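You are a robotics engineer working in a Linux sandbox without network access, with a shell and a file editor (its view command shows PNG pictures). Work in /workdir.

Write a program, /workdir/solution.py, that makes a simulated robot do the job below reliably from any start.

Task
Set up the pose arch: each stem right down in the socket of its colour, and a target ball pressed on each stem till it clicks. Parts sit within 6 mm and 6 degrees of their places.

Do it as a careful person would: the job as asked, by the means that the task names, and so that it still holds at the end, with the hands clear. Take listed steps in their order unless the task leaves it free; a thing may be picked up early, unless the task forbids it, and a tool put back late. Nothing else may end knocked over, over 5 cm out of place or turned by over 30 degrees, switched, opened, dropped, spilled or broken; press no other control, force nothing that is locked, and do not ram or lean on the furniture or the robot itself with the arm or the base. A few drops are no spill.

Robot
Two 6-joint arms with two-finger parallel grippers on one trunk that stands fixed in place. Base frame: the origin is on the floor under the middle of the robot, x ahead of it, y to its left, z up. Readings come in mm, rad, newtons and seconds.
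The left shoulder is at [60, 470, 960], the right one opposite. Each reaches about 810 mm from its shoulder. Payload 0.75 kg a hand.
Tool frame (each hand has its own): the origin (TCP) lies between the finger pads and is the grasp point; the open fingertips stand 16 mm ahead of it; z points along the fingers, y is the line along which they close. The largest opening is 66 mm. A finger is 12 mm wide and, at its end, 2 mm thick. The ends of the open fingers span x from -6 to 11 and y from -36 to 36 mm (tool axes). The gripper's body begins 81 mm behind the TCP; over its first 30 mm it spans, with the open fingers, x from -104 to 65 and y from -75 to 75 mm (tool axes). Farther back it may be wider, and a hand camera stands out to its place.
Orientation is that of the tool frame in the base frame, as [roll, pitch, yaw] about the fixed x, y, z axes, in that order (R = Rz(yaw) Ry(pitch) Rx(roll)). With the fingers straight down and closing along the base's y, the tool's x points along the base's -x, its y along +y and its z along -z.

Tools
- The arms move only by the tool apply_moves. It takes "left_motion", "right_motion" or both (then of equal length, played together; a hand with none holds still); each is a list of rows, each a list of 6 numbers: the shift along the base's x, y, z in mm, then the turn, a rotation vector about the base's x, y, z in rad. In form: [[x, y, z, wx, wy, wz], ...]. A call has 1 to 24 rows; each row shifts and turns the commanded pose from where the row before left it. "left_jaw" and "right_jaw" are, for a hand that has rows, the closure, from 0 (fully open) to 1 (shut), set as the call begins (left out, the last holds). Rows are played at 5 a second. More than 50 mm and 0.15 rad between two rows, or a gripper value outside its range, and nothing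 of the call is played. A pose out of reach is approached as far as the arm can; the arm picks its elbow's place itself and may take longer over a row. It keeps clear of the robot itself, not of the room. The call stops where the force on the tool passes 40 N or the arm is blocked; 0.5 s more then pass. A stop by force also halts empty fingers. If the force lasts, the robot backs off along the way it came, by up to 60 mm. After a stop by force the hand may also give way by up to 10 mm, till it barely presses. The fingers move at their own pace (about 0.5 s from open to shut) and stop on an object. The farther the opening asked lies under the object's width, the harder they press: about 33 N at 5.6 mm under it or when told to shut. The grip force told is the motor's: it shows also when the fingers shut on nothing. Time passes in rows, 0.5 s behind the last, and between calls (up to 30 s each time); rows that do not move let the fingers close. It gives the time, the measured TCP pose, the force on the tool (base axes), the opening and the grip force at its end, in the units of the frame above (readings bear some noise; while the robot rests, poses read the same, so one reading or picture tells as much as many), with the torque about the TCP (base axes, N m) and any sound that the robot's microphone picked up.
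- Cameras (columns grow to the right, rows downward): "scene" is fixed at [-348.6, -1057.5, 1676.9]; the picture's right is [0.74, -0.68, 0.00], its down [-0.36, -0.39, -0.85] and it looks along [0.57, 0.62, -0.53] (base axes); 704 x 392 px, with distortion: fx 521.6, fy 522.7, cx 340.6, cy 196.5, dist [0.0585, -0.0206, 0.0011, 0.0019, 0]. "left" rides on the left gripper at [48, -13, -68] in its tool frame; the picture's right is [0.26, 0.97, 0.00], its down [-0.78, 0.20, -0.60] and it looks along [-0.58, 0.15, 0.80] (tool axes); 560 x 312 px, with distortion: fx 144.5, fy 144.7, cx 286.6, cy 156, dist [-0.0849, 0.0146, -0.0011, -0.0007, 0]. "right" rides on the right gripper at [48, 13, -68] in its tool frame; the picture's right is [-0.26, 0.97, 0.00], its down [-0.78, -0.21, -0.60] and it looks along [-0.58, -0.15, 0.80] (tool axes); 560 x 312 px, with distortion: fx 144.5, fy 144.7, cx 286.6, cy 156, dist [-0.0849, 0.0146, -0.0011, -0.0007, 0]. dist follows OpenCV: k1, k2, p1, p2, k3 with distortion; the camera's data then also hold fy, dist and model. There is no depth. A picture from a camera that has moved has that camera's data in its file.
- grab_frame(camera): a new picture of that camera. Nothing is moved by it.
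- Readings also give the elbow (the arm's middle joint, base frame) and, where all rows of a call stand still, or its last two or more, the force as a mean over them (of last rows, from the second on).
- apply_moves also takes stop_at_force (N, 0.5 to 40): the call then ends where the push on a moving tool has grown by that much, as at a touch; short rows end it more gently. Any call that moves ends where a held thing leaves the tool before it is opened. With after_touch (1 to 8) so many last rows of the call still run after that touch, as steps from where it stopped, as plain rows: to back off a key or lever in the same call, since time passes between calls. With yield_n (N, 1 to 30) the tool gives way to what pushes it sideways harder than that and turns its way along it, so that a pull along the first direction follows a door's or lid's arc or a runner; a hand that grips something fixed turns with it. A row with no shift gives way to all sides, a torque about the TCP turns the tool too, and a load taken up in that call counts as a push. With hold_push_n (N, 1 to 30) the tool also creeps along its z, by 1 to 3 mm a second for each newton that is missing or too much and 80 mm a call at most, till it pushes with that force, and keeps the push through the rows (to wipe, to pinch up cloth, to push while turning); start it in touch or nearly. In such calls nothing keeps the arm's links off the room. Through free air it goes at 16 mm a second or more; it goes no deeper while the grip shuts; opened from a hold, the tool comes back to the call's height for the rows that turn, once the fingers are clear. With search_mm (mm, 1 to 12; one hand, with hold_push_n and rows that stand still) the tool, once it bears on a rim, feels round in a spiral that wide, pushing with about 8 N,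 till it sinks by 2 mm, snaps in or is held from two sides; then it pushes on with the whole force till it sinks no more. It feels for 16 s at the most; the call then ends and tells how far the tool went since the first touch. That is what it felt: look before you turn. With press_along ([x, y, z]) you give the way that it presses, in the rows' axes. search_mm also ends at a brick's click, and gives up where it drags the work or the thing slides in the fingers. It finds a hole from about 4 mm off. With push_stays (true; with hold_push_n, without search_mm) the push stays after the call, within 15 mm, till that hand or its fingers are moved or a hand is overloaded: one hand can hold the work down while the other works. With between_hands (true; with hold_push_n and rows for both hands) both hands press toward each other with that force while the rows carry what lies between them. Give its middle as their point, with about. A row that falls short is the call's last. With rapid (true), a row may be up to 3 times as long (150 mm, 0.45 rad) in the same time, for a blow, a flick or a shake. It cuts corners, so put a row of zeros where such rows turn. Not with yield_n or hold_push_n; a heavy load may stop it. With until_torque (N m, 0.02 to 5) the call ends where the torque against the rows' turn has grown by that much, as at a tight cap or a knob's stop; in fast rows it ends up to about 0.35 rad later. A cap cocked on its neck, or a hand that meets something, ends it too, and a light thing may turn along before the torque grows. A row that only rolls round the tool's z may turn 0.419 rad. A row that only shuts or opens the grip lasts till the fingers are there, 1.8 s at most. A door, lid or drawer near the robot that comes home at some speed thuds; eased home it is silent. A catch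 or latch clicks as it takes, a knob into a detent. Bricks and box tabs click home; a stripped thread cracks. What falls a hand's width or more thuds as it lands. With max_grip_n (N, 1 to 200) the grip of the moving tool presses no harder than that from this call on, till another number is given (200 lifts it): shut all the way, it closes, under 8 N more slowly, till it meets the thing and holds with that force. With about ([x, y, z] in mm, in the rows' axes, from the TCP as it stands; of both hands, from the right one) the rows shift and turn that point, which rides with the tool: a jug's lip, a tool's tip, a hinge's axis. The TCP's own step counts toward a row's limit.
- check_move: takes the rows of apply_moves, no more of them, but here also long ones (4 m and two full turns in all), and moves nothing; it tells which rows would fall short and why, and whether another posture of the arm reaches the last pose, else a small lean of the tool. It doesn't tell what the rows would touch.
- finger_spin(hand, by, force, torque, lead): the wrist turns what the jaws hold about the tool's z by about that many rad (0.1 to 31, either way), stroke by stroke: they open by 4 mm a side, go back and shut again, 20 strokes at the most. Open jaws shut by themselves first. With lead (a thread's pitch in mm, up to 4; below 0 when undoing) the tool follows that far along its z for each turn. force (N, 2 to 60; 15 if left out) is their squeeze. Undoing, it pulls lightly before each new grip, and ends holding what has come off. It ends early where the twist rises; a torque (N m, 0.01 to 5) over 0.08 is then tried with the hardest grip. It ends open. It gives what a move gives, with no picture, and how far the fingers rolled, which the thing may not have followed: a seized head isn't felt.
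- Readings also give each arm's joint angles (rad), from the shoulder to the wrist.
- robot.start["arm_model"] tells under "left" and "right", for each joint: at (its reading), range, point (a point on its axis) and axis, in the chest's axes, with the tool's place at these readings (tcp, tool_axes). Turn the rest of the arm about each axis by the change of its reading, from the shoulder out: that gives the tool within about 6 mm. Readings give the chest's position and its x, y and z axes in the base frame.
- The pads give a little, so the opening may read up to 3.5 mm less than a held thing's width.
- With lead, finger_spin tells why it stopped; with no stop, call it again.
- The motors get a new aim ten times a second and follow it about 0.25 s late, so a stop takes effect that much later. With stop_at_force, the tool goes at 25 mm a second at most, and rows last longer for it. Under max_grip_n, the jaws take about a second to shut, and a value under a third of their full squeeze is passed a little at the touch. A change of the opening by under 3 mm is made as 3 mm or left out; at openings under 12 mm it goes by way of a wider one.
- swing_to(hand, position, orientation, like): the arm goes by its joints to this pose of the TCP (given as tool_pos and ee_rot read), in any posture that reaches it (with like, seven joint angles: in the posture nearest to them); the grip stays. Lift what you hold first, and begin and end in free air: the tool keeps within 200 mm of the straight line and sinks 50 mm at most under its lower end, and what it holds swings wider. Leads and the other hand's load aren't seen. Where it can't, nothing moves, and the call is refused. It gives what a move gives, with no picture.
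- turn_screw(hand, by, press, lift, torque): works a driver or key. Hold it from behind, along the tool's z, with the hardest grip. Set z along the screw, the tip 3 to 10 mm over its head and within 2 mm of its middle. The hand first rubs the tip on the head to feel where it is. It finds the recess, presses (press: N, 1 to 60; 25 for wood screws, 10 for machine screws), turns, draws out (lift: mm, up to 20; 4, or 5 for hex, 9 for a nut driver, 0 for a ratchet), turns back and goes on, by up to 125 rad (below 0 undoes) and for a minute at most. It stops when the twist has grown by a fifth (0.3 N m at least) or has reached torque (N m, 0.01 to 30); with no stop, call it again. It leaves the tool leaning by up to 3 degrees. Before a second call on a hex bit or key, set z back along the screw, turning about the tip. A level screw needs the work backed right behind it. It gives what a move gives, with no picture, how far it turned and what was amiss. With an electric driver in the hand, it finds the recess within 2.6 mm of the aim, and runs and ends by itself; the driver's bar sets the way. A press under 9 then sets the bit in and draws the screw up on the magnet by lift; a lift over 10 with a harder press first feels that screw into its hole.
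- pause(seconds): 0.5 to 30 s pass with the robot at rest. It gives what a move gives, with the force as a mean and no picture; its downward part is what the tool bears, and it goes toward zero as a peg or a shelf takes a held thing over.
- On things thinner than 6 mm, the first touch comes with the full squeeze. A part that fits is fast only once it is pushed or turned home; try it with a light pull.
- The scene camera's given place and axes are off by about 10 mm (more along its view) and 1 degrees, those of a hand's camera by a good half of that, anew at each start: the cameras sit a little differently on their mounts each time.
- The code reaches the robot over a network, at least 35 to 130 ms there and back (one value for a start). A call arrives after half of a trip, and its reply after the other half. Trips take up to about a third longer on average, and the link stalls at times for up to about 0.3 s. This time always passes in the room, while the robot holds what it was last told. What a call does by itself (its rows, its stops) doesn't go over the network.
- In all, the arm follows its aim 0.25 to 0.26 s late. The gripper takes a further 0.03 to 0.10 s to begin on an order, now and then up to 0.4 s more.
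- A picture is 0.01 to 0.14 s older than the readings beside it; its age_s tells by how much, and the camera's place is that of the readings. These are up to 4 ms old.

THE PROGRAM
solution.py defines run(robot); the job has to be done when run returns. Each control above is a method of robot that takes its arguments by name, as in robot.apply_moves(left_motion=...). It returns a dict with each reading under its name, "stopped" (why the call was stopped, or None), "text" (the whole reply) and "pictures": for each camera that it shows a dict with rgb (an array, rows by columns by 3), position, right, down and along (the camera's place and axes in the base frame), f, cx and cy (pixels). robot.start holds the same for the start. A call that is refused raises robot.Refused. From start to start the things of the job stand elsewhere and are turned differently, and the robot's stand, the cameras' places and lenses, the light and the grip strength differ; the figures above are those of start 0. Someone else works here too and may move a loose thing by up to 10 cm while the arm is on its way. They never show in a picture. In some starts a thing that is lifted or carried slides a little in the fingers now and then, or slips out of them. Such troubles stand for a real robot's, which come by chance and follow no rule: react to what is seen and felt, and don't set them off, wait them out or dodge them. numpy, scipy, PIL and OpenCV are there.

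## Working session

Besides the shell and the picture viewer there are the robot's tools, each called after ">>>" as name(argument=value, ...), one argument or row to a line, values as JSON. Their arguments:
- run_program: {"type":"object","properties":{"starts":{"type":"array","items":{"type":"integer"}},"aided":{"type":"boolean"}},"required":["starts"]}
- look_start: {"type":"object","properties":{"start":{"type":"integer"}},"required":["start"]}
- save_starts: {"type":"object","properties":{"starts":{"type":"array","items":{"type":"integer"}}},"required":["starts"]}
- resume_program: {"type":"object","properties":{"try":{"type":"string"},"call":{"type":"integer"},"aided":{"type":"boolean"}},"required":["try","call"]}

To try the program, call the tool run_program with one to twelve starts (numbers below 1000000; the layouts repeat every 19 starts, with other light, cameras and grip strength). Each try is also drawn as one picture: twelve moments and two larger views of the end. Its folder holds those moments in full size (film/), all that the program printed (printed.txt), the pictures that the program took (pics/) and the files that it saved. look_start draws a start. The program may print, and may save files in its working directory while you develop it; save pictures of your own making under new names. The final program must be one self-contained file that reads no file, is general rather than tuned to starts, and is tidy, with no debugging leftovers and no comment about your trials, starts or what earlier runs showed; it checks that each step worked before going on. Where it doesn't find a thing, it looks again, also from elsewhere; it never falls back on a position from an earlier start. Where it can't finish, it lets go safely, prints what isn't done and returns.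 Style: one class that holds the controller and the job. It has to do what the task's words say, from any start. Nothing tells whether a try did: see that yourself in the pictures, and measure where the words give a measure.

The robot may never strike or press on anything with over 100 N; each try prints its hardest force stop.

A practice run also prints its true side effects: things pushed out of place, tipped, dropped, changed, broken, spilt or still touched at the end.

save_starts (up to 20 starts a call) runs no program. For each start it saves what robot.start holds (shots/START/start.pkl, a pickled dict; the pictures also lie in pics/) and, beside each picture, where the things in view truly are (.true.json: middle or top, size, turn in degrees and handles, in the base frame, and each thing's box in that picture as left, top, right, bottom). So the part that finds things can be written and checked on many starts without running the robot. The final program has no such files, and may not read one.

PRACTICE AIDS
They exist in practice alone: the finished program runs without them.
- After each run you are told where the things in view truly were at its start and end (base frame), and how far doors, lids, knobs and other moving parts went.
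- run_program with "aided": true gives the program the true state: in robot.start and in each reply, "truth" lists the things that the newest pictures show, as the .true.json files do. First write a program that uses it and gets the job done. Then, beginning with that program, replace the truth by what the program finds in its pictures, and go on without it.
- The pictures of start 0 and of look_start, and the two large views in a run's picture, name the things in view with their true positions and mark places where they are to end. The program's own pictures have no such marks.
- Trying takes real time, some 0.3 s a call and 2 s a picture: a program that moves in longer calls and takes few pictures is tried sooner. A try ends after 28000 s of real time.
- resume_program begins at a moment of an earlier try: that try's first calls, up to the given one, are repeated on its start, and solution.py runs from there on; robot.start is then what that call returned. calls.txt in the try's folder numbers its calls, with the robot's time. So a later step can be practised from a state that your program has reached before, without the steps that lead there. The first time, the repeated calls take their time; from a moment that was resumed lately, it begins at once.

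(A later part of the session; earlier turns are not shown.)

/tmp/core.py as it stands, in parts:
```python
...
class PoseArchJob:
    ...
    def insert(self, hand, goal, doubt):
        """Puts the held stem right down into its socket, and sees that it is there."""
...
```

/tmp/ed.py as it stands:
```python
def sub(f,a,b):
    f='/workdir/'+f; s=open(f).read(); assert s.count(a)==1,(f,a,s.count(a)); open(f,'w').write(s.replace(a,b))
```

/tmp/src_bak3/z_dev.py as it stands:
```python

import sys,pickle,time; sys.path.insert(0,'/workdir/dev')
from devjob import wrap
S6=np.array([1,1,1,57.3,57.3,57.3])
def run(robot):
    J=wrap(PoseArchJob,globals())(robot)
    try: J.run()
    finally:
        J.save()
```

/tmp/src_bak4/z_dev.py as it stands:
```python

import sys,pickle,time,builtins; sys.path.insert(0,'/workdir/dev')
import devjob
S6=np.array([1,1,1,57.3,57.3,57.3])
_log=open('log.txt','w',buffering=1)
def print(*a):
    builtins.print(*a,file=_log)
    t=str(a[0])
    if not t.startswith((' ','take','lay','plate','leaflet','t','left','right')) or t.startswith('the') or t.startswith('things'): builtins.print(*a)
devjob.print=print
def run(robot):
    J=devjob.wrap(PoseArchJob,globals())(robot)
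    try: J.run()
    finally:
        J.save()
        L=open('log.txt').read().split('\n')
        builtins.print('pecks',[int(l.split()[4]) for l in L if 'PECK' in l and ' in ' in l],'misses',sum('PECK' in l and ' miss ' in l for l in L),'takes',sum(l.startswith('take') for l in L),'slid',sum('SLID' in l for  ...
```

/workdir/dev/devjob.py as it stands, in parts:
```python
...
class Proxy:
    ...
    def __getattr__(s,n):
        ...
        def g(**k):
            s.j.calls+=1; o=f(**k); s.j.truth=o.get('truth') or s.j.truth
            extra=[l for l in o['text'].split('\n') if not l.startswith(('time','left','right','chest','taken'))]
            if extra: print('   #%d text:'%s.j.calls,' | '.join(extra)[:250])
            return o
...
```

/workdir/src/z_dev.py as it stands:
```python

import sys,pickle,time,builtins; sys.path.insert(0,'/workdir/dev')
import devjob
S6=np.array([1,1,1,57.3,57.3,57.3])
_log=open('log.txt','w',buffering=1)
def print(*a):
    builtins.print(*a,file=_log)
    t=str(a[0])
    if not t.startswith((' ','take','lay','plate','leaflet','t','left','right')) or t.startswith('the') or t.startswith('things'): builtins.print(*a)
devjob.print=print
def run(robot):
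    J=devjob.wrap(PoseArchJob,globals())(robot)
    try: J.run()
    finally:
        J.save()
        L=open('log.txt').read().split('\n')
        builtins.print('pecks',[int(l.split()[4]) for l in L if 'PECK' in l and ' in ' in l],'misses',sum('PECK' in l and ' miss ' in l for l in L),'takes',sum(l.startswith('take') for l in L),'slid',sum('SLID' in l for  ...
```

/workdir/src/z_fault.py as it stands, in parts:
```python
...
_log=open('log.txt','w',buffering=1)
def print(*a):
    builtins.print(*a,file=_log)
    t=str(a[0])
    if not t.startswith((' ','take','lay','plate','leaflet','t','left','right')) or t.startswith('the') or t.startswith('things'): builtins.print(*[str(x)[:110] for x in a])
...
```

```bash
cd /workdir && for r in 381 383 389 392; do echo == $r; grep -v "^   push\|PECK\|  aim\|  width\|snap\|change\|lost ball\|^plate\|^leaflet\|noticed\|^left\|^right\|  grip\|examined\|crowned\|inspect\|seated\|stops so far: ., the hardest at 4. N$" runs/032_start$r/log.txt | awk '/^take/{print $1,$2,$3,$4,$NF; next} {print}' | uniq -c | sed 's/array//g; s/  */ /g' | cut -c1-230 | grep -v "take ball\|lay ball"; done
```

```text
== 381
 1 t 69.8 real 81 calls 45 table 741.2 arch [ 510.46 -121.62 741.21 0. 0. -0.22] rack-arch [-139.82 290.39 0. 0. 0. -0.02]
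 1 take green stem right 45
 1 take yellow stem left 83
 1 take red stem left 123
 1 take purple stem left 161
 1 lay purple stem left [-215. -0. 12.4 127.29 -127.29 -0. ] 172
 1 take purple stem right 182
 1 locate [102. 11.] [138. 18.]
 1 FAULT drop purple stem [-215. 1. 48.] 205
 1 FAULT stop
 1 lost purple stem [-214.04 -39.47 53.1 ]
 1 found purple stem [(([84., 4.]), ([89., 18.])), (([109., 3.]), ([119., 19.])), (([82., 14.]), ([89., 15.])), (([130., 9.]), ([143., 12.]))] [-214.71 -41.27 2.39 -70.77 68.89 68.45]
 3 no hand can take a part for the purple place
 1 FAULT moved purple stem 84 215
 4 no hand can take a part for the purple place
 1 FAULT moved purple stem 61 215
 5 no hand can take a part for the purple place
 1 FAULT moved purple stem 40 215
 2 no hand can take a part for the purple place
 1 take blue stem right 215
 18 no hand can take a part for the purple place
 1 #460 text: stops so far: 1 | stopped in row 3 (right hand): the arm was blocked; the commanded pose is now the measured one
 1 the right arm stopped in row 3 (right hand): the arm was blocked; the commanded pose is now the measured one
 1 #461 text: stops so far: 1
 1 #462 text: stops so far: 1
 1 #463 text: stops so far: 1
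 1 #464 text: stops so far: 1
 1 #465 text: stops so far: 1
 1 #466 text: stops so far: 1
 1 #467 text: stops so far: 1
 1 #468 text: stops so far: 1
 1 #469 text: stops so far: 1
 1 #470 text: stops so far: 1
 1 #471 text: stops so far: 1
 1 #472 text: stops so far: 1
 1 #473 text: stops so far: 1
 1 #474 text: stops so far: 1
 1 #475 text: stops so far: 1
 1 #476 text: stops so far: 1
 1 #477 text: stops so far: 1
 1 #478 text: stops so far: 1
 1 #479 text: stops so far: 1
 1 #480 text: stops so far: 1
 1 #481 text: stops so far: 1
 1 #482 text: stops so far: 1
 1 #483 text: stops so far: 1
 1 #484 text: stops so far: 1
 1 #485 text: stops so far: 1
 1 #486 text: stops so far: 1
 1 #487 text: stops so far: 1
 1 #488 text: stops so far: 1
 1 #489 text: stops so far: 1
 1 #490 text: stops so far: 1
 1 #491 text: stops so far: 1
 1 #492 text: stops so far: 1
 1 #493 text: stops so far: 1
 1 #494 text: stops so far: 1
 1 #495 text: stops so far: 1
 1 #496 text: stops so far: 1
 1 #497 text: stops so far: 1
 1 #498 text: stops so far: 1
 1 #499 text: stops so far: 1
 1 #500 text: stops so far: 1
 1 #501 text: stops so far: 1
 1 #502 text: stops so far: 1
 1 #503 text: stops so far: 1
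 1 #504 text: stops so far: 1
 1 #505 text: stops so far: 1
 1 #506 text: stops so far: 1
 1 #507 text: stops so far: 1
 1 #508 text: stops so far: 1
 1 #509 text: stops so far: 1
 1 #510 text: stops so far: 1
 1 #511 text: stops so far: 1
 1 #512 text: stops so far: 1
 1 #513 text: stops so far: 1
 1 #514 text: stops so far: 1
 1 #515 text: stops so far: 1
 1 #516 text: stops so far: 1
 1 #517 text: stops so far: 1
 1 #518 text: stops so far: 1
 1 #519 text: stops so far: 1
 1 #520 text: stops so far: 1
 1 #521 text: stops so far: 1
 1 #522 text: stops so far: 1
 1 #523 text: stops so far: 1
 1 #524 text: stops so far: 1
 1 #525 text: stops so far: 1
 1 #526 text: stops so far: 1
 1 #527 text: stops so far: 1
 1 #528 text: stops so far: 1
 1 #529 text: stops so far: 1
 1 #530 text: stops so far: 1
 1 #531 text: stops so far: 1
 1 #532 text: stops so far: 1
 1 #533 text: stops so far: 1
 1 #534 text: stops so far: 1
 1 #535 text: stops so far: 1
 1 #536 text: stops so far: 1
 1 #537 text: stops so far: 1
 1 #538 text: stops so far: 1
 1 #539 text: stops so far: 1
 1 #540 text: stops so far: 1
 1 #541 text: stops so far: 1
 1 #542 text: stops so far: 1
 1 #543 text: stops so far: 1
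 1 #544 text: stops so far: 1
 1 #545 text: stops so far: 1
 1 #546 text: stops so far: 1
 1 #547 text: stops so far: 1
 1 #548 text: stops so far: 1
 1 #549 text: stops so far: 1
 1 #550 text: stops so far: 1
 1 #551 text: stops so far: 1
 1 #552 text: stops so far: 1
 1 #553 text: stops so far: 1
 1 #554 text: stops so far: 1
 1 #555 text: stops so far: 1
 1 #556 text: stops so far: 1
 1 #557 text: stops so far: 1
 1 #558 text: stops so far: 1
 1 #559 text: stops so far: 1
 1 #560 text: stops so far: 1
 1 #561 text: stops so far: 1
 1 #562 text: stops so far: 1
 1 #563 text: stops so far: 1
 1 #564 text: stops so far: 1
 1 #565 text: stops so far: 1
 1 #566 text: stops so far: 1
 1 #567 text: stops so far: 1
 1 #568 text: stops so far: 1
 1 #569 text: stops so far: 1
 1 #570 text: stops so far: 1
 1 #571 text: stops so far: 1
 1 #572 text: stops so far: 1
 1 #573 text: stops so far: 1
 1 #574 text: stops so far: 1
 1 #576 text: stops so far: 1
 1 #578 text: stops so far: 1
 1 #580 text: stops so far: 1
 1 #581 text: stops so far: 1
 1 #583 text: stops so far: 1
 1 #584 text: stops so far: 1
 1 #585 text: stops so far: 1
 1 #586 text: stops so far: 1
 1 #587 text: stops so far: 1
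 1 #588 text: stops so far: 1
 1 #589 text: stops so far: 1
 1 #590 text: stops so far: 1
 1 #591 text: stops so far: 1
 1 #592 text: stops so far: 1
 1 #593 text: stops so far: 1
 1 #594 text: stops so far: 1
 1 #595 text: stops so far: 1
 1 #596 text: stops so far: 1
 1 #597 text: stops so far: 1
 1 #598 text: stops so far: 1
 1 #599 text: stops so far: 1
 1 #600 text: stops so far: 1
 1 #601 text: stops so far: 1
 1 #602 text: stops so far: 1
 1 #603 text: stops so far: 1
 1 #604 text: stops so far: 1
 1 #605 text: stops so far: 1
 1 #606 text: stops so far: 2 | stopped in row 3 (right hand): the arm was blocked; the commanded pose is now the measured one
 1 the right arm stopped in row 3 (right hand): the arm was blocked; the commanded pose is now the measured one
 1 #607 text: stops so far: 2
 1 #608 text: stops so far: 2
 1 #609 text: stops so far: 2
 1 #610 text: stops so far: 2
 1 #611 text: stops so far: 2
 1 #612 text: stops so far: 2
 1 #613 text: stops so far: 2
 1 #614 text: stops so far: 2
 1 #615 text: stops so far: 2
 1 #616 text: stops so far: 2
 1 #617 text: stops so far: 2
 1 #618 text: stops so far: 2
 1 #619 text: stops so far: 2
 1 #620 text: stops so far: 2
 1 #621 text: stops so far: 2
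 1 #622 text: stops so far: 2
 1 #623 text: stops so far: 2
 1 #624 text: stops so far: 2
 1 #625 text: stops so far: 2
 1 #626 text: stops so far: 2
 1 #627 text: stops so far: 2
 1 #628 text: stops so far: 2
 1 #629 text: stops so far: 2
 1 #630 text: stops so far: 2
 1 #631 text: stops so far: 2
 1 #632 text: stops so far: 2
 1 #633 text: stops so far: 2
 1 #634 text: stops so far: 2
 1 #635 text: stops so far: 2
 1 #636 text: stops so far: 2
 1 #637 text: stops so far: 2
 1 #638 text: stops so far: 2
 1 #639 text: stops so far: 2
 1 #640 text: stops so far: 2
 1 #641 text: stops so far: 2
 1 #642 text: stops so far: 2
 1 #643 text: stops so far: 2
 1 #644 text: stops so far: 2
 1 #645 text: stops so far: 2
 1 #646 text: stops so far: 2
 1 #647 text: stops so far: 2
 1 #648 text: stops so far: 2
 1 #649 text: stops so far: 2
 1 #650 text: stops so far: 2
 1 #651 text: stops so far: 2
 1 #652 text: stops so far: 2
 1 #653 text: stops so far: 2
 1 #654 text: stops so far: 2
 1 #655 text: stops so far: 2
 1 #656 text: stops so far: 2
 1 #657 text: stops so far: 2
 1 #658 text: stops so far: 2
 1 #659 text: stops so far: 2
 1 #660 text: stops so far: 2
 1 #661 text: stops so far: 2
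 1 #662 text: stops so far: 2
 1 #663 text: stops so far: 2
 1 #664 text: stops so far: 2
 1 #665 text: stops so far: 2
 1 #666 text: stops so far: 2
 1 #667 text: stops so far: 2
 1 #668 text: stops so far: 2
 1 #669 text: stops so far: 2
 1 #670 text: stops so far: 2
 1 #671 text: stops so far: 2
 1 #672 text: stops so far: 2
 1 #673 text: stops so far: 2
 1 #674 text: stops so far: 2
 1 #675 text: stops so far: 2
 1 #676 text: stops so far: 2
 1 #677 text: stops so far: 2
 1 #678 text: stops so far: 2
 1 #679 text: stops so far: 2
 1 #680 text: stops so far: 2
 1 #681 text: stops so far: 2
 1 #682 text: stops so far: 2
 1 #683 text: stops so far: 2
 1 #684 text: stops so far: 2
 1 #685 text: stops so far: 2
 1 #686 text: stops so far: 2
 1 #687 text: stops so far: 2
 1 #688 text: stops so far: 2
 1 #689 text: stops so far: 2
 1 #690 text: stops so far: 2
 1 #691 text: stops so far: 2
 1 #692 text: stops so far: 2
 1 #693 text: stops so far: 2
 1 #694 text: stops so far: 2
 1 #695 text: stops so far: 2
 1 #696 text: stops so far: 2
 1 #697 text: stops so far: 2
 1 #698 text: stops so far: 2
 1 #699 text: stops so far: 2
 1 #700 text: stops so far: 2
 1 #701 text: stops so far: 2
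 1 #702 text: stops so far: 2
 1 #703 text: stops so far: 2
 1 #704 text: stops so far: 2
 1 #705 text: stops so far: 2
 1 #706 text: stops so far: 2
 1 #707 text: stops so far: 2
 1 #708 text: stops so far: 2
 1 #709 text: stops so far: 2
 1 #710 text: stops so far: 2
 1 #711 text: stops so far: 2
 1 #712 text: stops so far: 2
 1 #713 text: stops so far: 2
 1 #714 text: stops so far: 2
 1 #715 text: stops so far: 2
 1 #716 text: stops so far: 2
 1 #717 text: stops so far: 2
 1 #718 text: stops so far: 2
 1 #719 text: stops so far: 2
 1 #720 text: stops so far: 2
 1 #721 text: stops so far: 2
 1 #722 text: stops so far: 2
 1 #723 text: stops so far: 2
 1 #724 text: stops so far: 2
 1 #725 text: stops so far: 2
 1 #726 text: stops so far: 2
 1 #727 text: stops so far: 2
 1 #728 text: stops so far: 2
 1 #729 text: stops so far: 2
 1 #730 text: stops so far: 2
 1 #731 text: stops so far: 2
 1 #732 text: stops so far: 2
 1 #733 text: stops so far: 2
 1 #734 text: stops so far: 2
 1 #735 text: stops so far: 2
 1 #736 text: stops so far: 2
 1 #737 text: stops so far: 2
 1 #738 text: stops so far: 2
 1 #739 text: stops so far: 2
 1 #740 text: stops so far: 2
 1 #741 text: stops so far: 2
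 1 #743 text: stops so far: 2
 1 #744 text: stops so far: 2
 1 #745 text: stops so far: 2
 1 #746 text: stops so far: 2
 1 #747 text: stops so far: 2
 1 #748 text: stops so far: 2
 1 #750 text: stops so far: 2
 1 #752 text: stops so far: 2
 1 #754 text: stops so far: 2
 1 #755 text: stops so far: 2
 1 #757 text: stops so far: 2
 1 #759 text: stops so far: 2
 1 #761 text: stops so far: 2
 1 #763 text: stops so far: 2
 1 #765 text: stops so far: 2
 1 #767 text: stops so far: 2
 1 #768 text: stops so far: 2
 1 #770 text: stops so far: 2
 1 #772 text: stops so far: 2
 1 #774 text: stops so far: 2
 1 #775 text: stops so far: 2
 1 #776 text: stops so far: 2
 1 #777 text: stops so far: 2
 1 #778 text: stops so far: 2
 1 #779 text: stops so far: 2
 1 #781 text: stops so far: 2
 1 #782 text: stops so far: 2
 1 #784 text: stops so far: 2
 1 #786 text: stops so far: 2
 1 #788 text: stops so far: 2
 1 #789 text: stops so far: 2
 1 #791 text: stops so far: 2
 1 #792 text: stops so far: 2
 1 #793 text: stops so far: 2
 1 #794 text: stops so far: 2
 1 #795 text: stops so far: 2
 1 #796 text: stops so far: 2
 1 #797 text: stops so far: 2
 1 #798 text: stops so far: 2
 1 #799 text: stops so far: 2
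 1 #800 text: stops so far: 2
 1 #801 text: stops so far: 2
 1 #802 text: stops so far: 2
 1 #803 text: stops so far: 2
 1 #804 text: stops so far: 2
 1 #805 text: stops so far: 2
 1 #806 text: stops so far: 2
 1 #807 text: stops so far: 2
 1 #808 text: stops so far: 2
 1 #809 text: stops so far: 2
 1 #810 text: stops so far: 2
 1 #811 text: stops so far: 2
 1 #812 text: stops so far: 2
 1 #813 text: stops so far: 2
 1 #814 text: stops so far: 2
 1 #815 text: stops so far: 2
 1 #816 text: stops so far: 2
 1 #817 text: stops so far: 2
 1 #819 text: stops so far: 2
 1 #820 text: stops so far: 2
 1 #821 text: stops so far: 2
 1 #823 text: stops so far: 2
 1 #824 text: stops so far: 2
 1 #825 text: stops so far: 2
 1 #826 text: stops so far: 2
 1 #828 text: stops so far: 2
 1 #830 text: stops so far: 2
 1 #832 text: stops so far: 2
 1 #833 text: stops so far: 2
 1 #834 text: stops so far: 2
 1 #835 text: stops so far: 2
 1 #836 text: stops so far: 2
 1 #837 text: stops so far: 2
 1 #839 text: stops so far: 2
 1 #840 text: stops so far: 2
 1 #841 text: stops so far: 2
 1 #843 text: stops so far: 2
 1 #845 text: stops so far: 2
 1 #846 text: stops so far: 2
 1 #848 text: stops so far: 2
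 1 #849 text: stops so far: 2
 1 #850 text: stops so far: 2
 1 #851 text: stops so far: 2
 1 #852 text: stops so far: 2
 1 #853 text: stops so far: 2
 1 #854 text: stops so far: 2
 1 #855 text: stops so far: 2
 1 #856 text: stops so far: 2
 1 #857 text: stops so far: 2
 1 #858 text: stops so far: 2
 1 #859 text: stops so far: 2
 1 #860 text: stops so far: 2
 1 #861 text: stops so far: 2
 1 #862 text: stops so far: 2
 1 #863 text: stops so far: 2
 1 #864 text: stops so far: 2
 1 #865 text: stops so far: 2
 1 #866 text: stops so far: 2
 1 #867 text: stops so far: 2
 1 #869 text: stops so far: 2
 1 #870 text: stops so far: 2
 1 #871 text: stops so far: 2
 1 #873 text: stops so far: 2
 1 #874 text: stops so far: 2
 1 #875 text: stops so far: 2
 1 #876 text: stops so far: 2
 1 #878 text: stops so far: 2
 1 #880 text: stops so far: 2
 1 #881 text: stops so far: 2
 1 #882 text: stops so far: 2
 1 #884 text: stops so far: 2
 36 no hand can take a part for the purple place
 1 #886 text: stops so far: 2
 1 #887 text: stops so far: 2
 1 #888 text: stops so far: 2
 1 #890 text: stops so far: 2
 1 #892 text: stops so far: 2
 1 #893 text: stops so far: 2
 1 #894 text: stops so far: 2
 1 #896 text: stops so far: 2
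 36 no hand can take a part for the purple place
 1 #898 text: stops so far: 2
 1 #899 text: stops so far: 2
 1 #900 text: stops so far: 2
 1 #902 text: stops so far: 2
 1 #904 text: stops so far: 2
 1 #905 text: stops so far: 2
 1 #906 text: stops so far: 2
 1 #908 text: stops so far: 2
 1 #910 text: stops so far: 2
 1 #911 text: stops so far: 2
 1 Not done: the purple stem isn't in its socket; the purple stem has no ball
== 383
 1 t 68.5 real 80 calls 45 table 740.1 arch [462.91 -13.91 740.05 0. 0. 0.65] rack-arch [-138.75 290.07 0. 0. 0. -0.17]
 1 take green stem left 45
 1 FAULT drop green stem [ 32. 4. 177.] 64
 1 #65 text: heard: thud
 1 the green stem is no longer between the pads
 1 lost green stem [-17.75 1.82 114.21]
 1 found green stem [(([130., 0.]), ([150., 0.])), (([76., 0.]), ([91., 0.])), (([130., 21.]), ([148., 28.])), (([85., 16.]), ([156., 33.]))] [31.97 2.17 8.8 -0.99 -0.28 1.61]
 1 FAULT moved green stem 66 78
 2 no hand can take a part for the green place
 1 FAULT moved green stem 74 78
 1 take green stem right 78
 1 locate [0. 3.] [224. 20.]
 1 lost green stem [53.83 6.19 8.8 ]
 1 things near the green stem aren't where they were
 1 found green stem [(([27., 0.]), ([43., 0.])), (([25., 0.]), ([49., 0.])), (([17., 1.]), ([38., 11.])), (([21., 9.]), ([42., 20.]))] [ 70.62 -65.77 -12.42 -44.37 -7.47 36.99]
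 1 found green stem [(([66., 0.]), ([86., 0.])), (([73., 0.]), ([90., 1.])), (([72., 0.]), ([88., 0.])), (([73., 0.]), ([90., 0.]))] [ 29.96 5.6 146.22 -175.49 38.46 0.41]
 1 take green stem left 106
 1 locate [53. 0.] [96. 0.]
 1 the green stem lies otherwise than planned for
< truncated lines 455-482 >
 1 take green stem right 259
 1 locate [31. 11.] [35. 12.]
 1 lost green stem [30.91 3.97 9.8 ]
 1 the grip on the green stem failed
 1 found green stem [(([7., 0.]), ([47., 0.])), (([8., 0.]), ([58., 0.])), (([7., 8.]), ([50., 24.])), (([4., 9.]), ([44., 22.]))] [ 208.51 55.83 117. 41.81 -110.45 6.78]
 1 found green stem [(([10., 19.]), ([98., 55.])), (([ 2., 14.]), ([59., 38.])), (([36., 0.]), ([75., 0.])), (([37., 0.]), ([72., 0.]))] [ 41.1 -61.43 -18.11 -15.24 -9.44 -5.03]
 1 take yellow stem left 363
 1 take red stem left 401
 1 take purple stem left 440
 1 lay purple stem left [-215. 140. 12.4 -90.01 -155.9 0. ] 450
 1 take purple stem right 458
 1 locate [118. 8.] [146. 16.]
 1 #519 text: stops so far: 2, the hardest at 44 N | stopped in row 17 (right hand): the force on the tool passed its limit at 40 N (the readings are from after the stop); the commanded pose is now the measured one
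 1 the right arm stopped in row 17 (right hand): the force on the tool passed its limit at 40 N (the readings are from after the stop); the commanded pose is now the measured one
 1 lost purple stem [ -0. -124.94 24.31]
 1 found purple stem [(([19., 5.]), ([129., 10.])), (([20., 10.]), ([128., 22.])), (([19., 2.]), ([133., 10.])), (([12., 4.]), ([119., 11.]))] [-45.35 -70. 10.86 48.3 11.54 23.6 ]
 1 found purple stem [(([24., 10.]), ([139., 19.])), (([22., 8.]), ([133., 20.])), (([26., 9.]), ([136., 23.])), (([28., 4.]), ([145., 14.]))] [-42.49 -74.81 15.9 50.89 27.09 16.44]
 1 found purple stem [(([14., 5.]), ([114., 16.])), (([19., 9.]), ([144., 20.])), (([16., 10.]), ([134., 25.])), (([14., 7.]), ([154., 21.]))] [-44.57 -72.33 17.77 48.75 34.81 -3.92]
 1 found purple stem [(([13., 0.]), ([110., 0.])), (([11., 0.]), ([76., 0.])), (([15., 16.]), ([110., 26.])), (([14., 13.]), ([106., 23.]))] [ -8.59 -132.85 20.61 -79.53 -38.3 8.47]
 1 found purple stem [(([61., 21.]), ([86., 27.])), (([69., 16.]), ([108., 28.])), (([78., 6.]), ([105., 14.])), (([77., 6.]), ([104., 15.]))] [-34.23 -40.96 13.8 89.36 -6.71 -6.62]
 14 no hand can take a part for the purple place
 1 take blue stem left 578
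 1 found green stem [(([8., 7.]), ([70., 24.])), (([10., 7.]), ([88., 27.])), (([9., 0.]), ([118., 0.])), (([13., 0.]), ([91., 0.]))] [ 45.97 -18.73 2.57 -11.69 -21.92 46.67]
 18 no hand can take a part for the purple place
 1 the ball lies otherwise than planned for
 1 found green stem [(([9., 0.]), ([66., 0.])), (([23., 0.]), ([120., 0.])), (([16., 10.]), ([97., 31.])), (([ 9., 12.]), ([57., 29.]))] [ 45.77 -25.57 -10.28 -15.93 -18.27 37.03]
 1 found green stem [(([188., 1.]), ([191., 5.])), (([176., 2.]), ([180., 7.])), (([135., 13.]), ([136., 20.])), (([130., 14.]), ([131., 22.]))] [ 34.73 -86.1 19.12 -93.16 9.73 7.38]
 18 no hand can take a part for the green place
 18 no hand can take a part for the purple place
 18 no hand can take a part for the green place
 18 no hand can take a part for the purple place
 18 no hand can take a part for the green place
 18 no hand can take a part for the purple place
 18 no hand can take a part for the green place
 18 no hand can take a part for the purple place
 1 Not done: the green stem isn't in its socket; the purple stem isn't in its socket; the green stem has no ball; the purple stem has no ball
== 389
 1 t 73.0 real 84 calls 45 table 738.0 arch [619.53 80.9 738.02 0. 0. 0.32] rack-arch [-139.73 291.32 0. 0. 0. 0.21]
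 1 take green stem left 45
 1 take yellow stem left 86
 1 take red stem left 129
 1 FAULT drop red stem [-141. 244. 91.] 141
 1 FAULT stop
 1 lost red stem [-140.96 243.47 50.24]
 1 found red stem [(([67., 29.]), ([73., 38.])), (([61., 29.]), ([66., 39.])), (([58., 0.]), ([67., 0.])), (([69., 0.]), ([80., 0.]))] [-139.56 246.48 6.17 0.58 -0.17 -0.22]
 1 take red stem left 153
 1 locate [85. 23.] [98. 30.]
 1 FAULT drop red stem [-26. 197. 126.] 173
 1 #174 text: heard: thud
 1 the red stem is no longer between the pads
 1 lost red stem [ 0.57 128.96 85.59]
 1 found red stem [(([10., 11.]), ([145., 24.])), (([ 6., 12.]), ([136., 21.])), (([11., 5.]), ([147., 12.])), (([11., 6.]), ([148., 11.]))] [-10.41 215.46 8.57 49.39 -0.57 3.72]
 1 found red stem [(([27., 5.]), ([87., 20.])), (([12., 12.]), ([146., 22.])), (([24., 6.]), ([101., 22.])), (([24., 6.]), ([161., 26.]))] [-11.11 217.54 8.44 45.28 -14.64 41.84]
 1 found red stem [(([13., 18.]), ([144., 27.])), (([10., 12.]), ([141., 19.])), (([8., 6.]), ([143., 14.])), (([10., 5.]), ([143., 16.]))] [ -8.13 211.54 7.5 47.37 -0.78 -0.17]
 1 found red stem [(([24., 9.]), ([161., 22.])), (([13., 5.]), ([167., 20.])), (([28., 4.]), ([158., 18.])), (([24., 2.]), ([162., 14.]))] [ -6.62 202.3 16.19 56.11 8.53 -3.86]
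 1 found red stem [(([21., 4.]), ([160., 16.])), (([9., 7.]), ([115., 21.])), (([22., 2.]), ([165., 20.])), (([19., 2.]), ([167., 23.]))] [ -10.31 136.54 56.43 -128.56 -9.68 -7.22]
 1 found red stem [(([12., 16.]), ([144., 26.])), (([11., 14.]), ([174., 23.])), (([13., 3.]), ([140., 13.])), (([14., 7.]), ([172., 17.]))] [-11.3 212.06 6.57 47.53 0.07 4.69]
 1 found red stem [(([97., 6.]), ([107., 11.])), (([100., 8.]), ([149., 14.])), (([97., 5.]), ([106., 26.])), (([93., 4.]), ([102., 27.]))] [-47.57 212.2 3.78 38.34 83.53 30.77]
 8 no hand can take a part for the red place
 1 FAULT moved red stem 79 267
 3 no hand can take a part for the red place
 1 FAULT moved red stem 82 267
 4 no hand can take a part for the red place
 1 take purple stem left 267
 1 lay purple stem left [-215. -70. 12.4 -180.01 0. -0. ] 277
 1 take purple stem right 287
 1 locate [120. 20.] [152. 22.]
 1 take blue stem left 344
 1 lay blue stem left [-215. -105. 12.4 180.01 -0. 0. ] 359
 1 take blue stem right 372
 1 locate [140. 20.] [171. 21.]
 18 no hand can take a part for the red place
 1 #718 text: stops so far: 1 | stopped in row 3 (right hand): the arm was blocked; the commanded pose is now the measured one
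 1 the right arm stopped in row 3 (right hand): the arm was blocked; the commanded pose is now the measured one
 1 #719 text: stops so far: 1
 1 #720 text: stops so far: 1
 1 #721 text: stops so far: 1
 1 #722 text: stops so far: 1
 1 #723 text: stops so far: 1
 1 #724 text: stops so far: 1
 1 #725 text: stops so far: 1
 1 #726 text: stops so far: 1
 1 #727 text: stops so far: 1
 1 #728 text: stops so far: 1
 1 #729 text: stops so far: 1
 1 #730 text: stops so far: 1
 1 #731 text: stops so far: 1
 1 #732 text: stops so far: 1
 1 #733 text: stops so far: 1
 1 #734 text: stops so far: 1
 1 #735 text: stops so far: 1
 1 #736 text: stops so far: 1
 1 #737 text: stops so far: 1
 1 #738 text: stops so far: 1
 1 #739 text: stops so far: 1
 1 #740 text: stops so far: 1
 1 #741 text: stops so far: 1
 1 #742 text: stops so far: 1
 1 #743 text: stops so far: 1
 1 #744 text: stops so far: 1
 1 #745 text: stops so far: 1
 1 #746 text: stops so far: 1
 1 #747 text: stops so far: 1
 1 #748 text: stops so far: 1
 1 #749 text: stops so far: 1
 1 #750 text: stops so far: 1
 1 #751 text: stops so far: 1
 1 #752 text: stops so far: 1
 1 #753 text: stops so far: 1
 1 #754 text: stops so far: 1
 1 #755 text: stops so far: 1
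 1 #756 text: stops so far: 1
 1 #757 text: stops so far: 1
 1 #758 text: stops so far: 1
 1 #759 text: stops so far: 1
 1 #760 text: stops so far: 1
 1 #761 text: stops so far: 1
 1 #762 text: stops so far: 1
 1 #763 text: stops so far: 1
 1 #764 text: stops so far: 1
 1 #765 text: stops so far: 1
 1 #766 text: stops so far: 1
 1 #767 text: stops so far: 1
 1 #768 text: stops so far: 1
 1 #769 text: stops so far: 1
 1 #770 text: stops so far: 1
 1 #771 text: stops so far: 1
 1 #772 text: stops so far: 1
 1 #773 text: stops so far: 1
 1 #774 text: stops so far: 1
 1 #775 text: stops so far: 1
 1 #776 text: stops so far: 1
 1 #777 text: stops so far: 1
 1 #778 text: stops so far: 1
 1 #779 text: stops so far: 1
 1 #780 text: stops so far: 1
 1 #781 text: stops so far: 1
 1 #782 text: stops so far: 1
 1 #783 text: stops so far: 1
 1 #784 text: stops so far: 1
 1 #785 text: stops so far: 1
 1 #786 text: stops so far: 1
 1 #787 text: stops so far: 1
 1 #788 text: stops so far: 1
 1 #789 text: stops so far: 1
 1 #790 text: stops so far: 1
 1 #791 text: stops so far: 1
 1 #792 text: stops so far: 1
 1 #793 text: stops so far: 1
 1 #794 text: stops so far: 1
 1 #795 text: stops so far: 1
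 1 #796 text: stops so far: 1
 1 #797 text: stops so far: 1
 1 #798 text: stops so far: 1
 1 #799 text: stops so far: 1
 1 #800 text: stops so far: 1
 1 #801 text: stops so far: 1
 1 #802 text: stops so far: 1
 1 #803 text: stops so far: 1
 1 #804 text: stops so far: 1
 1 #805 text: stops so far: 1
 1 #806 text: stops so far: 1
 1 #807 text: stops so far: 1
 1 #808 text: stops so far: 1
 1 #809 text: stops so far: 1
 1 #811 text: stops so far: 1
 1 #813 text: stops so far: 1
 1 #815 text: stops so far: 1
 1 #816 text: stops so far: 1
 1 #818 text: stops so far: 1
 1 #819 text: stops so far: 1
 1 #820 text: stops so far: 1
 1 #821 text: stops so far: 1
 1 #822 text: stops so far: 1
 1 #823 text: stops so far: 1
 1 #824 text: stops so far: 1
 1 #825 text: stops so far: 1
 1 #826 text: stops so far: 1
 1 #827 text: stops so far: 1
 1 #828 text: stops so far: 1
 1 #829 text: stops so far: 1
 1 #830 text: stops so far: 1
 1 #831 text: stops so far: 1
 1 #832 text: stops so far: 1
 1 #833 text: stops so far: 1
 1 #834 text: stops so far: 1
 1 #835 text: stops so far: 1
 1 #836 text: stops so far: 1
 1 #837 text: stops so far: 1
 1 #838 text: stops so far: 1
 1 #839 text: stops so far: 1
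 1 #840 text: stops so far: 1
 1 #841 text: stops so far: 1
 1 #842 text: stops so far: 1
 1 #843 text: stops so far: 1
 1 #844 text: stops so far: 1
 1 #845 text: stops so far: 1
 1 #846 text: stops so far: 1
 1 #847 text: stops so far: 1
 1 #848 text: stops so far: 1
 1 #849 text: stops so far: 1
 1 #850 text: stops so far: 1
 1 #851 text: stops so far: 1
 1 #852 text: stops so far: 1
 1 #853 text: stops so far: 1
 1 #854 text: stops so far: 1
 1 #855 text: stops so far: 1
 1 #856 text: stops so far: 1
 1 #857 text: stops so far: 1
 1 #858 text: stops so far: 1
 1 #860 text: stops so far: 1
 1 #861 text: stops so far: 1
 1 #862 text: stops so far: 1
 1 #864 text: stops so far: 1
 1 #865 text: stops so far: 1
 1 #866 text: stops so far: 1
 1 #868 text: stops so far: 1
 1 #869 text: stops so far: 1
 1 #870 text: stops so far: 1
 1 #872 text: stops so far: 1
 1 #874 text: stops so far: 1
 36 no hand can take a part for the red place
 1 #876 text: stops so far: 1
 1 #877 text: stops so far: 1
 1 #879 text: stops so far: 1
 1 #880 text: stops so far: 1
 1 #881 text: stops so far: 1
 1 #883 text: stops so far: 1
 1 #885 text: stops so far: 1
 36 no hand can take a part for the red place
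 1 #887 text: stops so far: 1
 1 #888 text: stops so far: 1
 1 #890 text: stops so far: 1
 1 #891 text: stops so far: 1
 1 #892 text: stops so far: 1
 1 #894 text: stops so far: 1
 1 #896 text: stops so far: 1
 1 #898 text: stops so far: 1
 1 #899 text: stops so far: 1
 1 Not done: the red stem isn't in its socket; the red stem has no ball
== 392
 1 t 75.8 real 86 calls 45 table 741.2 arch [504.98 -66.42 741.23 0. 0. 0.28] rack-arch [-140.11 291.26 0. 0. 0. 0.21]
 1 take green stem right 45
 1 FAULT drop green stem [-139. 198. 99.] 56
 1 FAULT stop
 1 the green stem is no longer between the pads
 1 lost green stem [ 7.61 17.35 110.75]
 1 found green stem [(([11., 0.]), ([68., 0.])), (([5., 0.]), ([80., 0.])), (([ 6., 10.]), ([69., 21.])), (([12., 6.]), ([73., 14.]))] [-12.06 10.61 28.93 -1.41 -7.76 -14.03]
 1 found green stem [(([8., 0.]), ([20., 0.])), (([12., 0.]), ([24., 0.])), (([9., 9.]), ([20., 45.])), (([8., 9.]), ([30., 37.]))] [ 2.34 3.01 61.25 32.36 -21.99 18.08]
 1 found green stem [(([16., 1.]), ([107., 3.])), (([12., 1.]), ([106., 1.])), (([9., 8.]), ([72., 27.])), (([20., 12.]), ([132., 28.]))] [-81.79 -51.45 1.32 -37.85 -62.18 52.06]
 1 found green stem [(([12., 7.]), ([74., 25.])), (([6., 7.]), ([76., 26.])), (([13., 0.]), ([77., 0.])), (([10., 0.]), ([50., 0.]))] [-203. -212.49 -19.67 -10.92 23.79 23.3 ]
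 1 found green stem [(([ 2., 12.]), ([93., 21.])), (([ 2., 12.]), ([102., 24.])), (([4., 1.]), ([91., 1.])), (([8., 0.]), ([98., 1.]))] [ -66. -341.37 2.91 -17.55 6.28 -18.6 ]
 1 found green stem [(([ 4., 15.]), ([151., 34.])), (([ 1., 16.]), ([164., 36.])), (([3., 3.]), ([158., 10.])), (([2., 3.]), ([131., 5.]))] [-233.76 -343.32 71.87 -22.21 48.56 40.93]
 1 found green stem [(([47., 5.]), ([182., 20.])), (([24., 6.]), ([138., 14.])), (([46., 0.]), ([170., 0.])), (([41., 0.]), ([152., 0.]))] [-100.46 -437.68 115.29 30.01 112.66 11.46]
 1 found green stem [(([6., 9.]), ([166., 16.])), (([14., 6.]), ([152., 23.])), (([2., 4.]), ([161., 9.])), (([14., 3.]), ([178., 8.]))] [-168.5 -483.91 60.85 -32.25 -25.94 1.56]
 1 found green stem [(([20., 0.]), ([87., 0.])), (([24., 0.]), ([82., 0.])), (([15., 5.]), ([89., 25.])), (([18., 12.]), ([89., 30.]))] [ 55.93 -132.84 -6.97 -8.21 -41.14 61.01]
 1 found green stem [(([13., 4.]), ([113., 24.])), (([12., 8.]), ([115., 21.])), (([15., 0.]), ([111., 0.])), (([12., 0.]), ([132., 0.]))] [ -2.43 4.03 39.28 -6.23 -11.26 6.12]
 1 found green stem [(([7., 0.]), ([38., 0.])), (([4., 0.]), ([25., 0.])), (([ 6., 10.]), ([24., 16.])), (([7., 9.]), ([32., 16.]))] [ 17.76 14.62 34.1 24.98 -41.04 2.69]
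 1 found green stem [(([32., 3.]), ([128., 6.])), (([31., 0.]), ([125., 4.])), (([28., 0.]), ([129., 0.])), (([11., 0.]), ([103., 0.]))] [ -62.05 -294.97 118.81 26.36 141.31 0.37]
 1 take yellow stem left 244
 1 take red stem left 281
 1 take purple stem left 321
 1 lay purple stem left [-175. -35. 12.4 127.29 -127.29 -0. ] 332
 1 take purple stem right 348
 1 #349 text: heard: thud
 1 locate [106. 11.] [167. 14.]
 1 take blue stem left 397
 1 lay blue stem left [-215. -70. 12.4 -127.29 127.29 -0. ] 410
 1 FAULT drop blue stem [-146. 221. 125.] 411
 1 FAULT stop
 1 lost blue stem [-178.25 220.78 84.31]
 1 found blue stem [(([119., 14.]), ([144., 15.])), (([122., 15.]), ([144., 16.])), (([133., 10.]), ([158., 18.])), (([138., 11.]), ([172., 18.]))] [-108.61 180.01 5.51 84.23 16. 30.89]
 2 no hand can take a part for the blue place
 1 FAULT moved blue stem 22 421
 4 no hand can take a part for the blue place
 1 FAULT moved blue stem 50 421
 1 take blue stem left 421
 1 locate [108. 5.] [131. 7.]
 1 the blue stem lies otherwise than planned for
 9 no hand can take a part for the blue place
 1 found green stem [(([170., 9.]), ([185., 10.])), (([148., 12.]), ([150., 17.])), (([162., 2.]), ([182., 4.])), (([165., 0.]), ([184., 4.]))] [-231.92 -399.41 5.05 23.64 88.79 -26.84]
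 1 take green stem right 465
 1 locate [150. 6.] [162. 9.]
 1 lay green stem right [-215. -35. 12.4 -90.01 155.9 -0. ] 479
 1 take green stem right 490
 1 locate [160. 11.] [181. 12.]
 18 no hand can take a part for the blue place
 1 the left arm can't follow the line
 72 no hand can take a part for the blue place
 1 Not done: the blue stem isn't in its socket; the blue stem has no ball
```

```bash
cd /workdir && python - <<'EOF'
import sys; sys.path.insert(0,'/tmp')
from ed import sub
sub('dev/devjob.py',"'chest','taken'))]","'chest','taken','stops so far'))]")
EOF
sed -i 's/^def print(\*a):/_last=[None]\ndef print(*a):\n    if str(a)==_last[0]: return\n    _last[0]=str(a)/' src/z_fault.py src/z_dev.py
grep -h -B5 "#460 text\|#606 text" runs/032_start381/log.txt | cut -c1-100;  grep -h -B4 "#718 text" runs/032_start389/log.txt | cut -c1-100; grep -l "left the\|no longer between\|slipped" runs/0[012]*/printed.txt | head; grep -h -B6 -m1 "left the\|no longer between\|slipped" runs/0[012]*_start5/printed.txt | cut -c1-170 | head -24
```

```text
   push 3.0 8 [ 1.9  -2.53  0.85] 11.1
   push 3.0 8 [ 1.86 -2.75  0.75] 12.2
   push 3.0 12 [ 2.12 -2.86  0.33] 14.8
   push 3.0 16 [ 2.34 -2.95 -0.19] 20.5
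   push 3.0 20 [ 2.82 -3.71 -0.39] 25.0
   #460 text: stops so far: 1 | stopped in row 3 (right hand): the arm was blocked; the commanded po
--
   push 3.0 12 [ 2.62 -3.98 -0.63] 14.5
   #604 text: stops so far: 1
   push 3.0 16 [ 2.85 -4.34 -0.83] 20.7
   #605 text: stops so far: 1
   push 3.0 20 [ 2.99 -4.59 -1.06] 25.6
   #606 text: stops so far: 2 | stopped in row 3 (right hand): the arm was blocked; the commanded po
   push 3.0 4 [0.49 0.84 1.53] 5.5
   push 3.0 8 [0.36 1.53 1.43] 17.2
   push 3.0 12 [-0.06  0.74  1.06] 14.7
   push 3.0 16 [-0.52  0.53  0.55] 22.9
   #718 text: stops so far: 1 | stopped in row 3 (right hand): the arm was blocked; the commanded po
runs/019_start5/printed.txt
lay blue stem right 0.5 [-135.      0.      0.      0.      0.     90.01] 0.3 0.3 324
  grip 0.66 [ 0.   -0.02 -0.    0.19  0.08 -0.3 ] | 0.80 [-3.68 -0.15 -1.75  0.22  0.51 -0.26] 
take blue stem right [  58.35    0.     48.95   -0.   -123.01   -0.  ] [0.84 0.8  1.5  0.85 0.5  1.74] 334
  locate [53. 10.] [77. 15.]
  change [-1.2  -0.27  1.54  0.78 -1.51 -0.09]
  width 11.0 26.1
   #347 text: stopped in row 5 (right hand): the held thing left the tool; the commanded pose is now the measured one
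```

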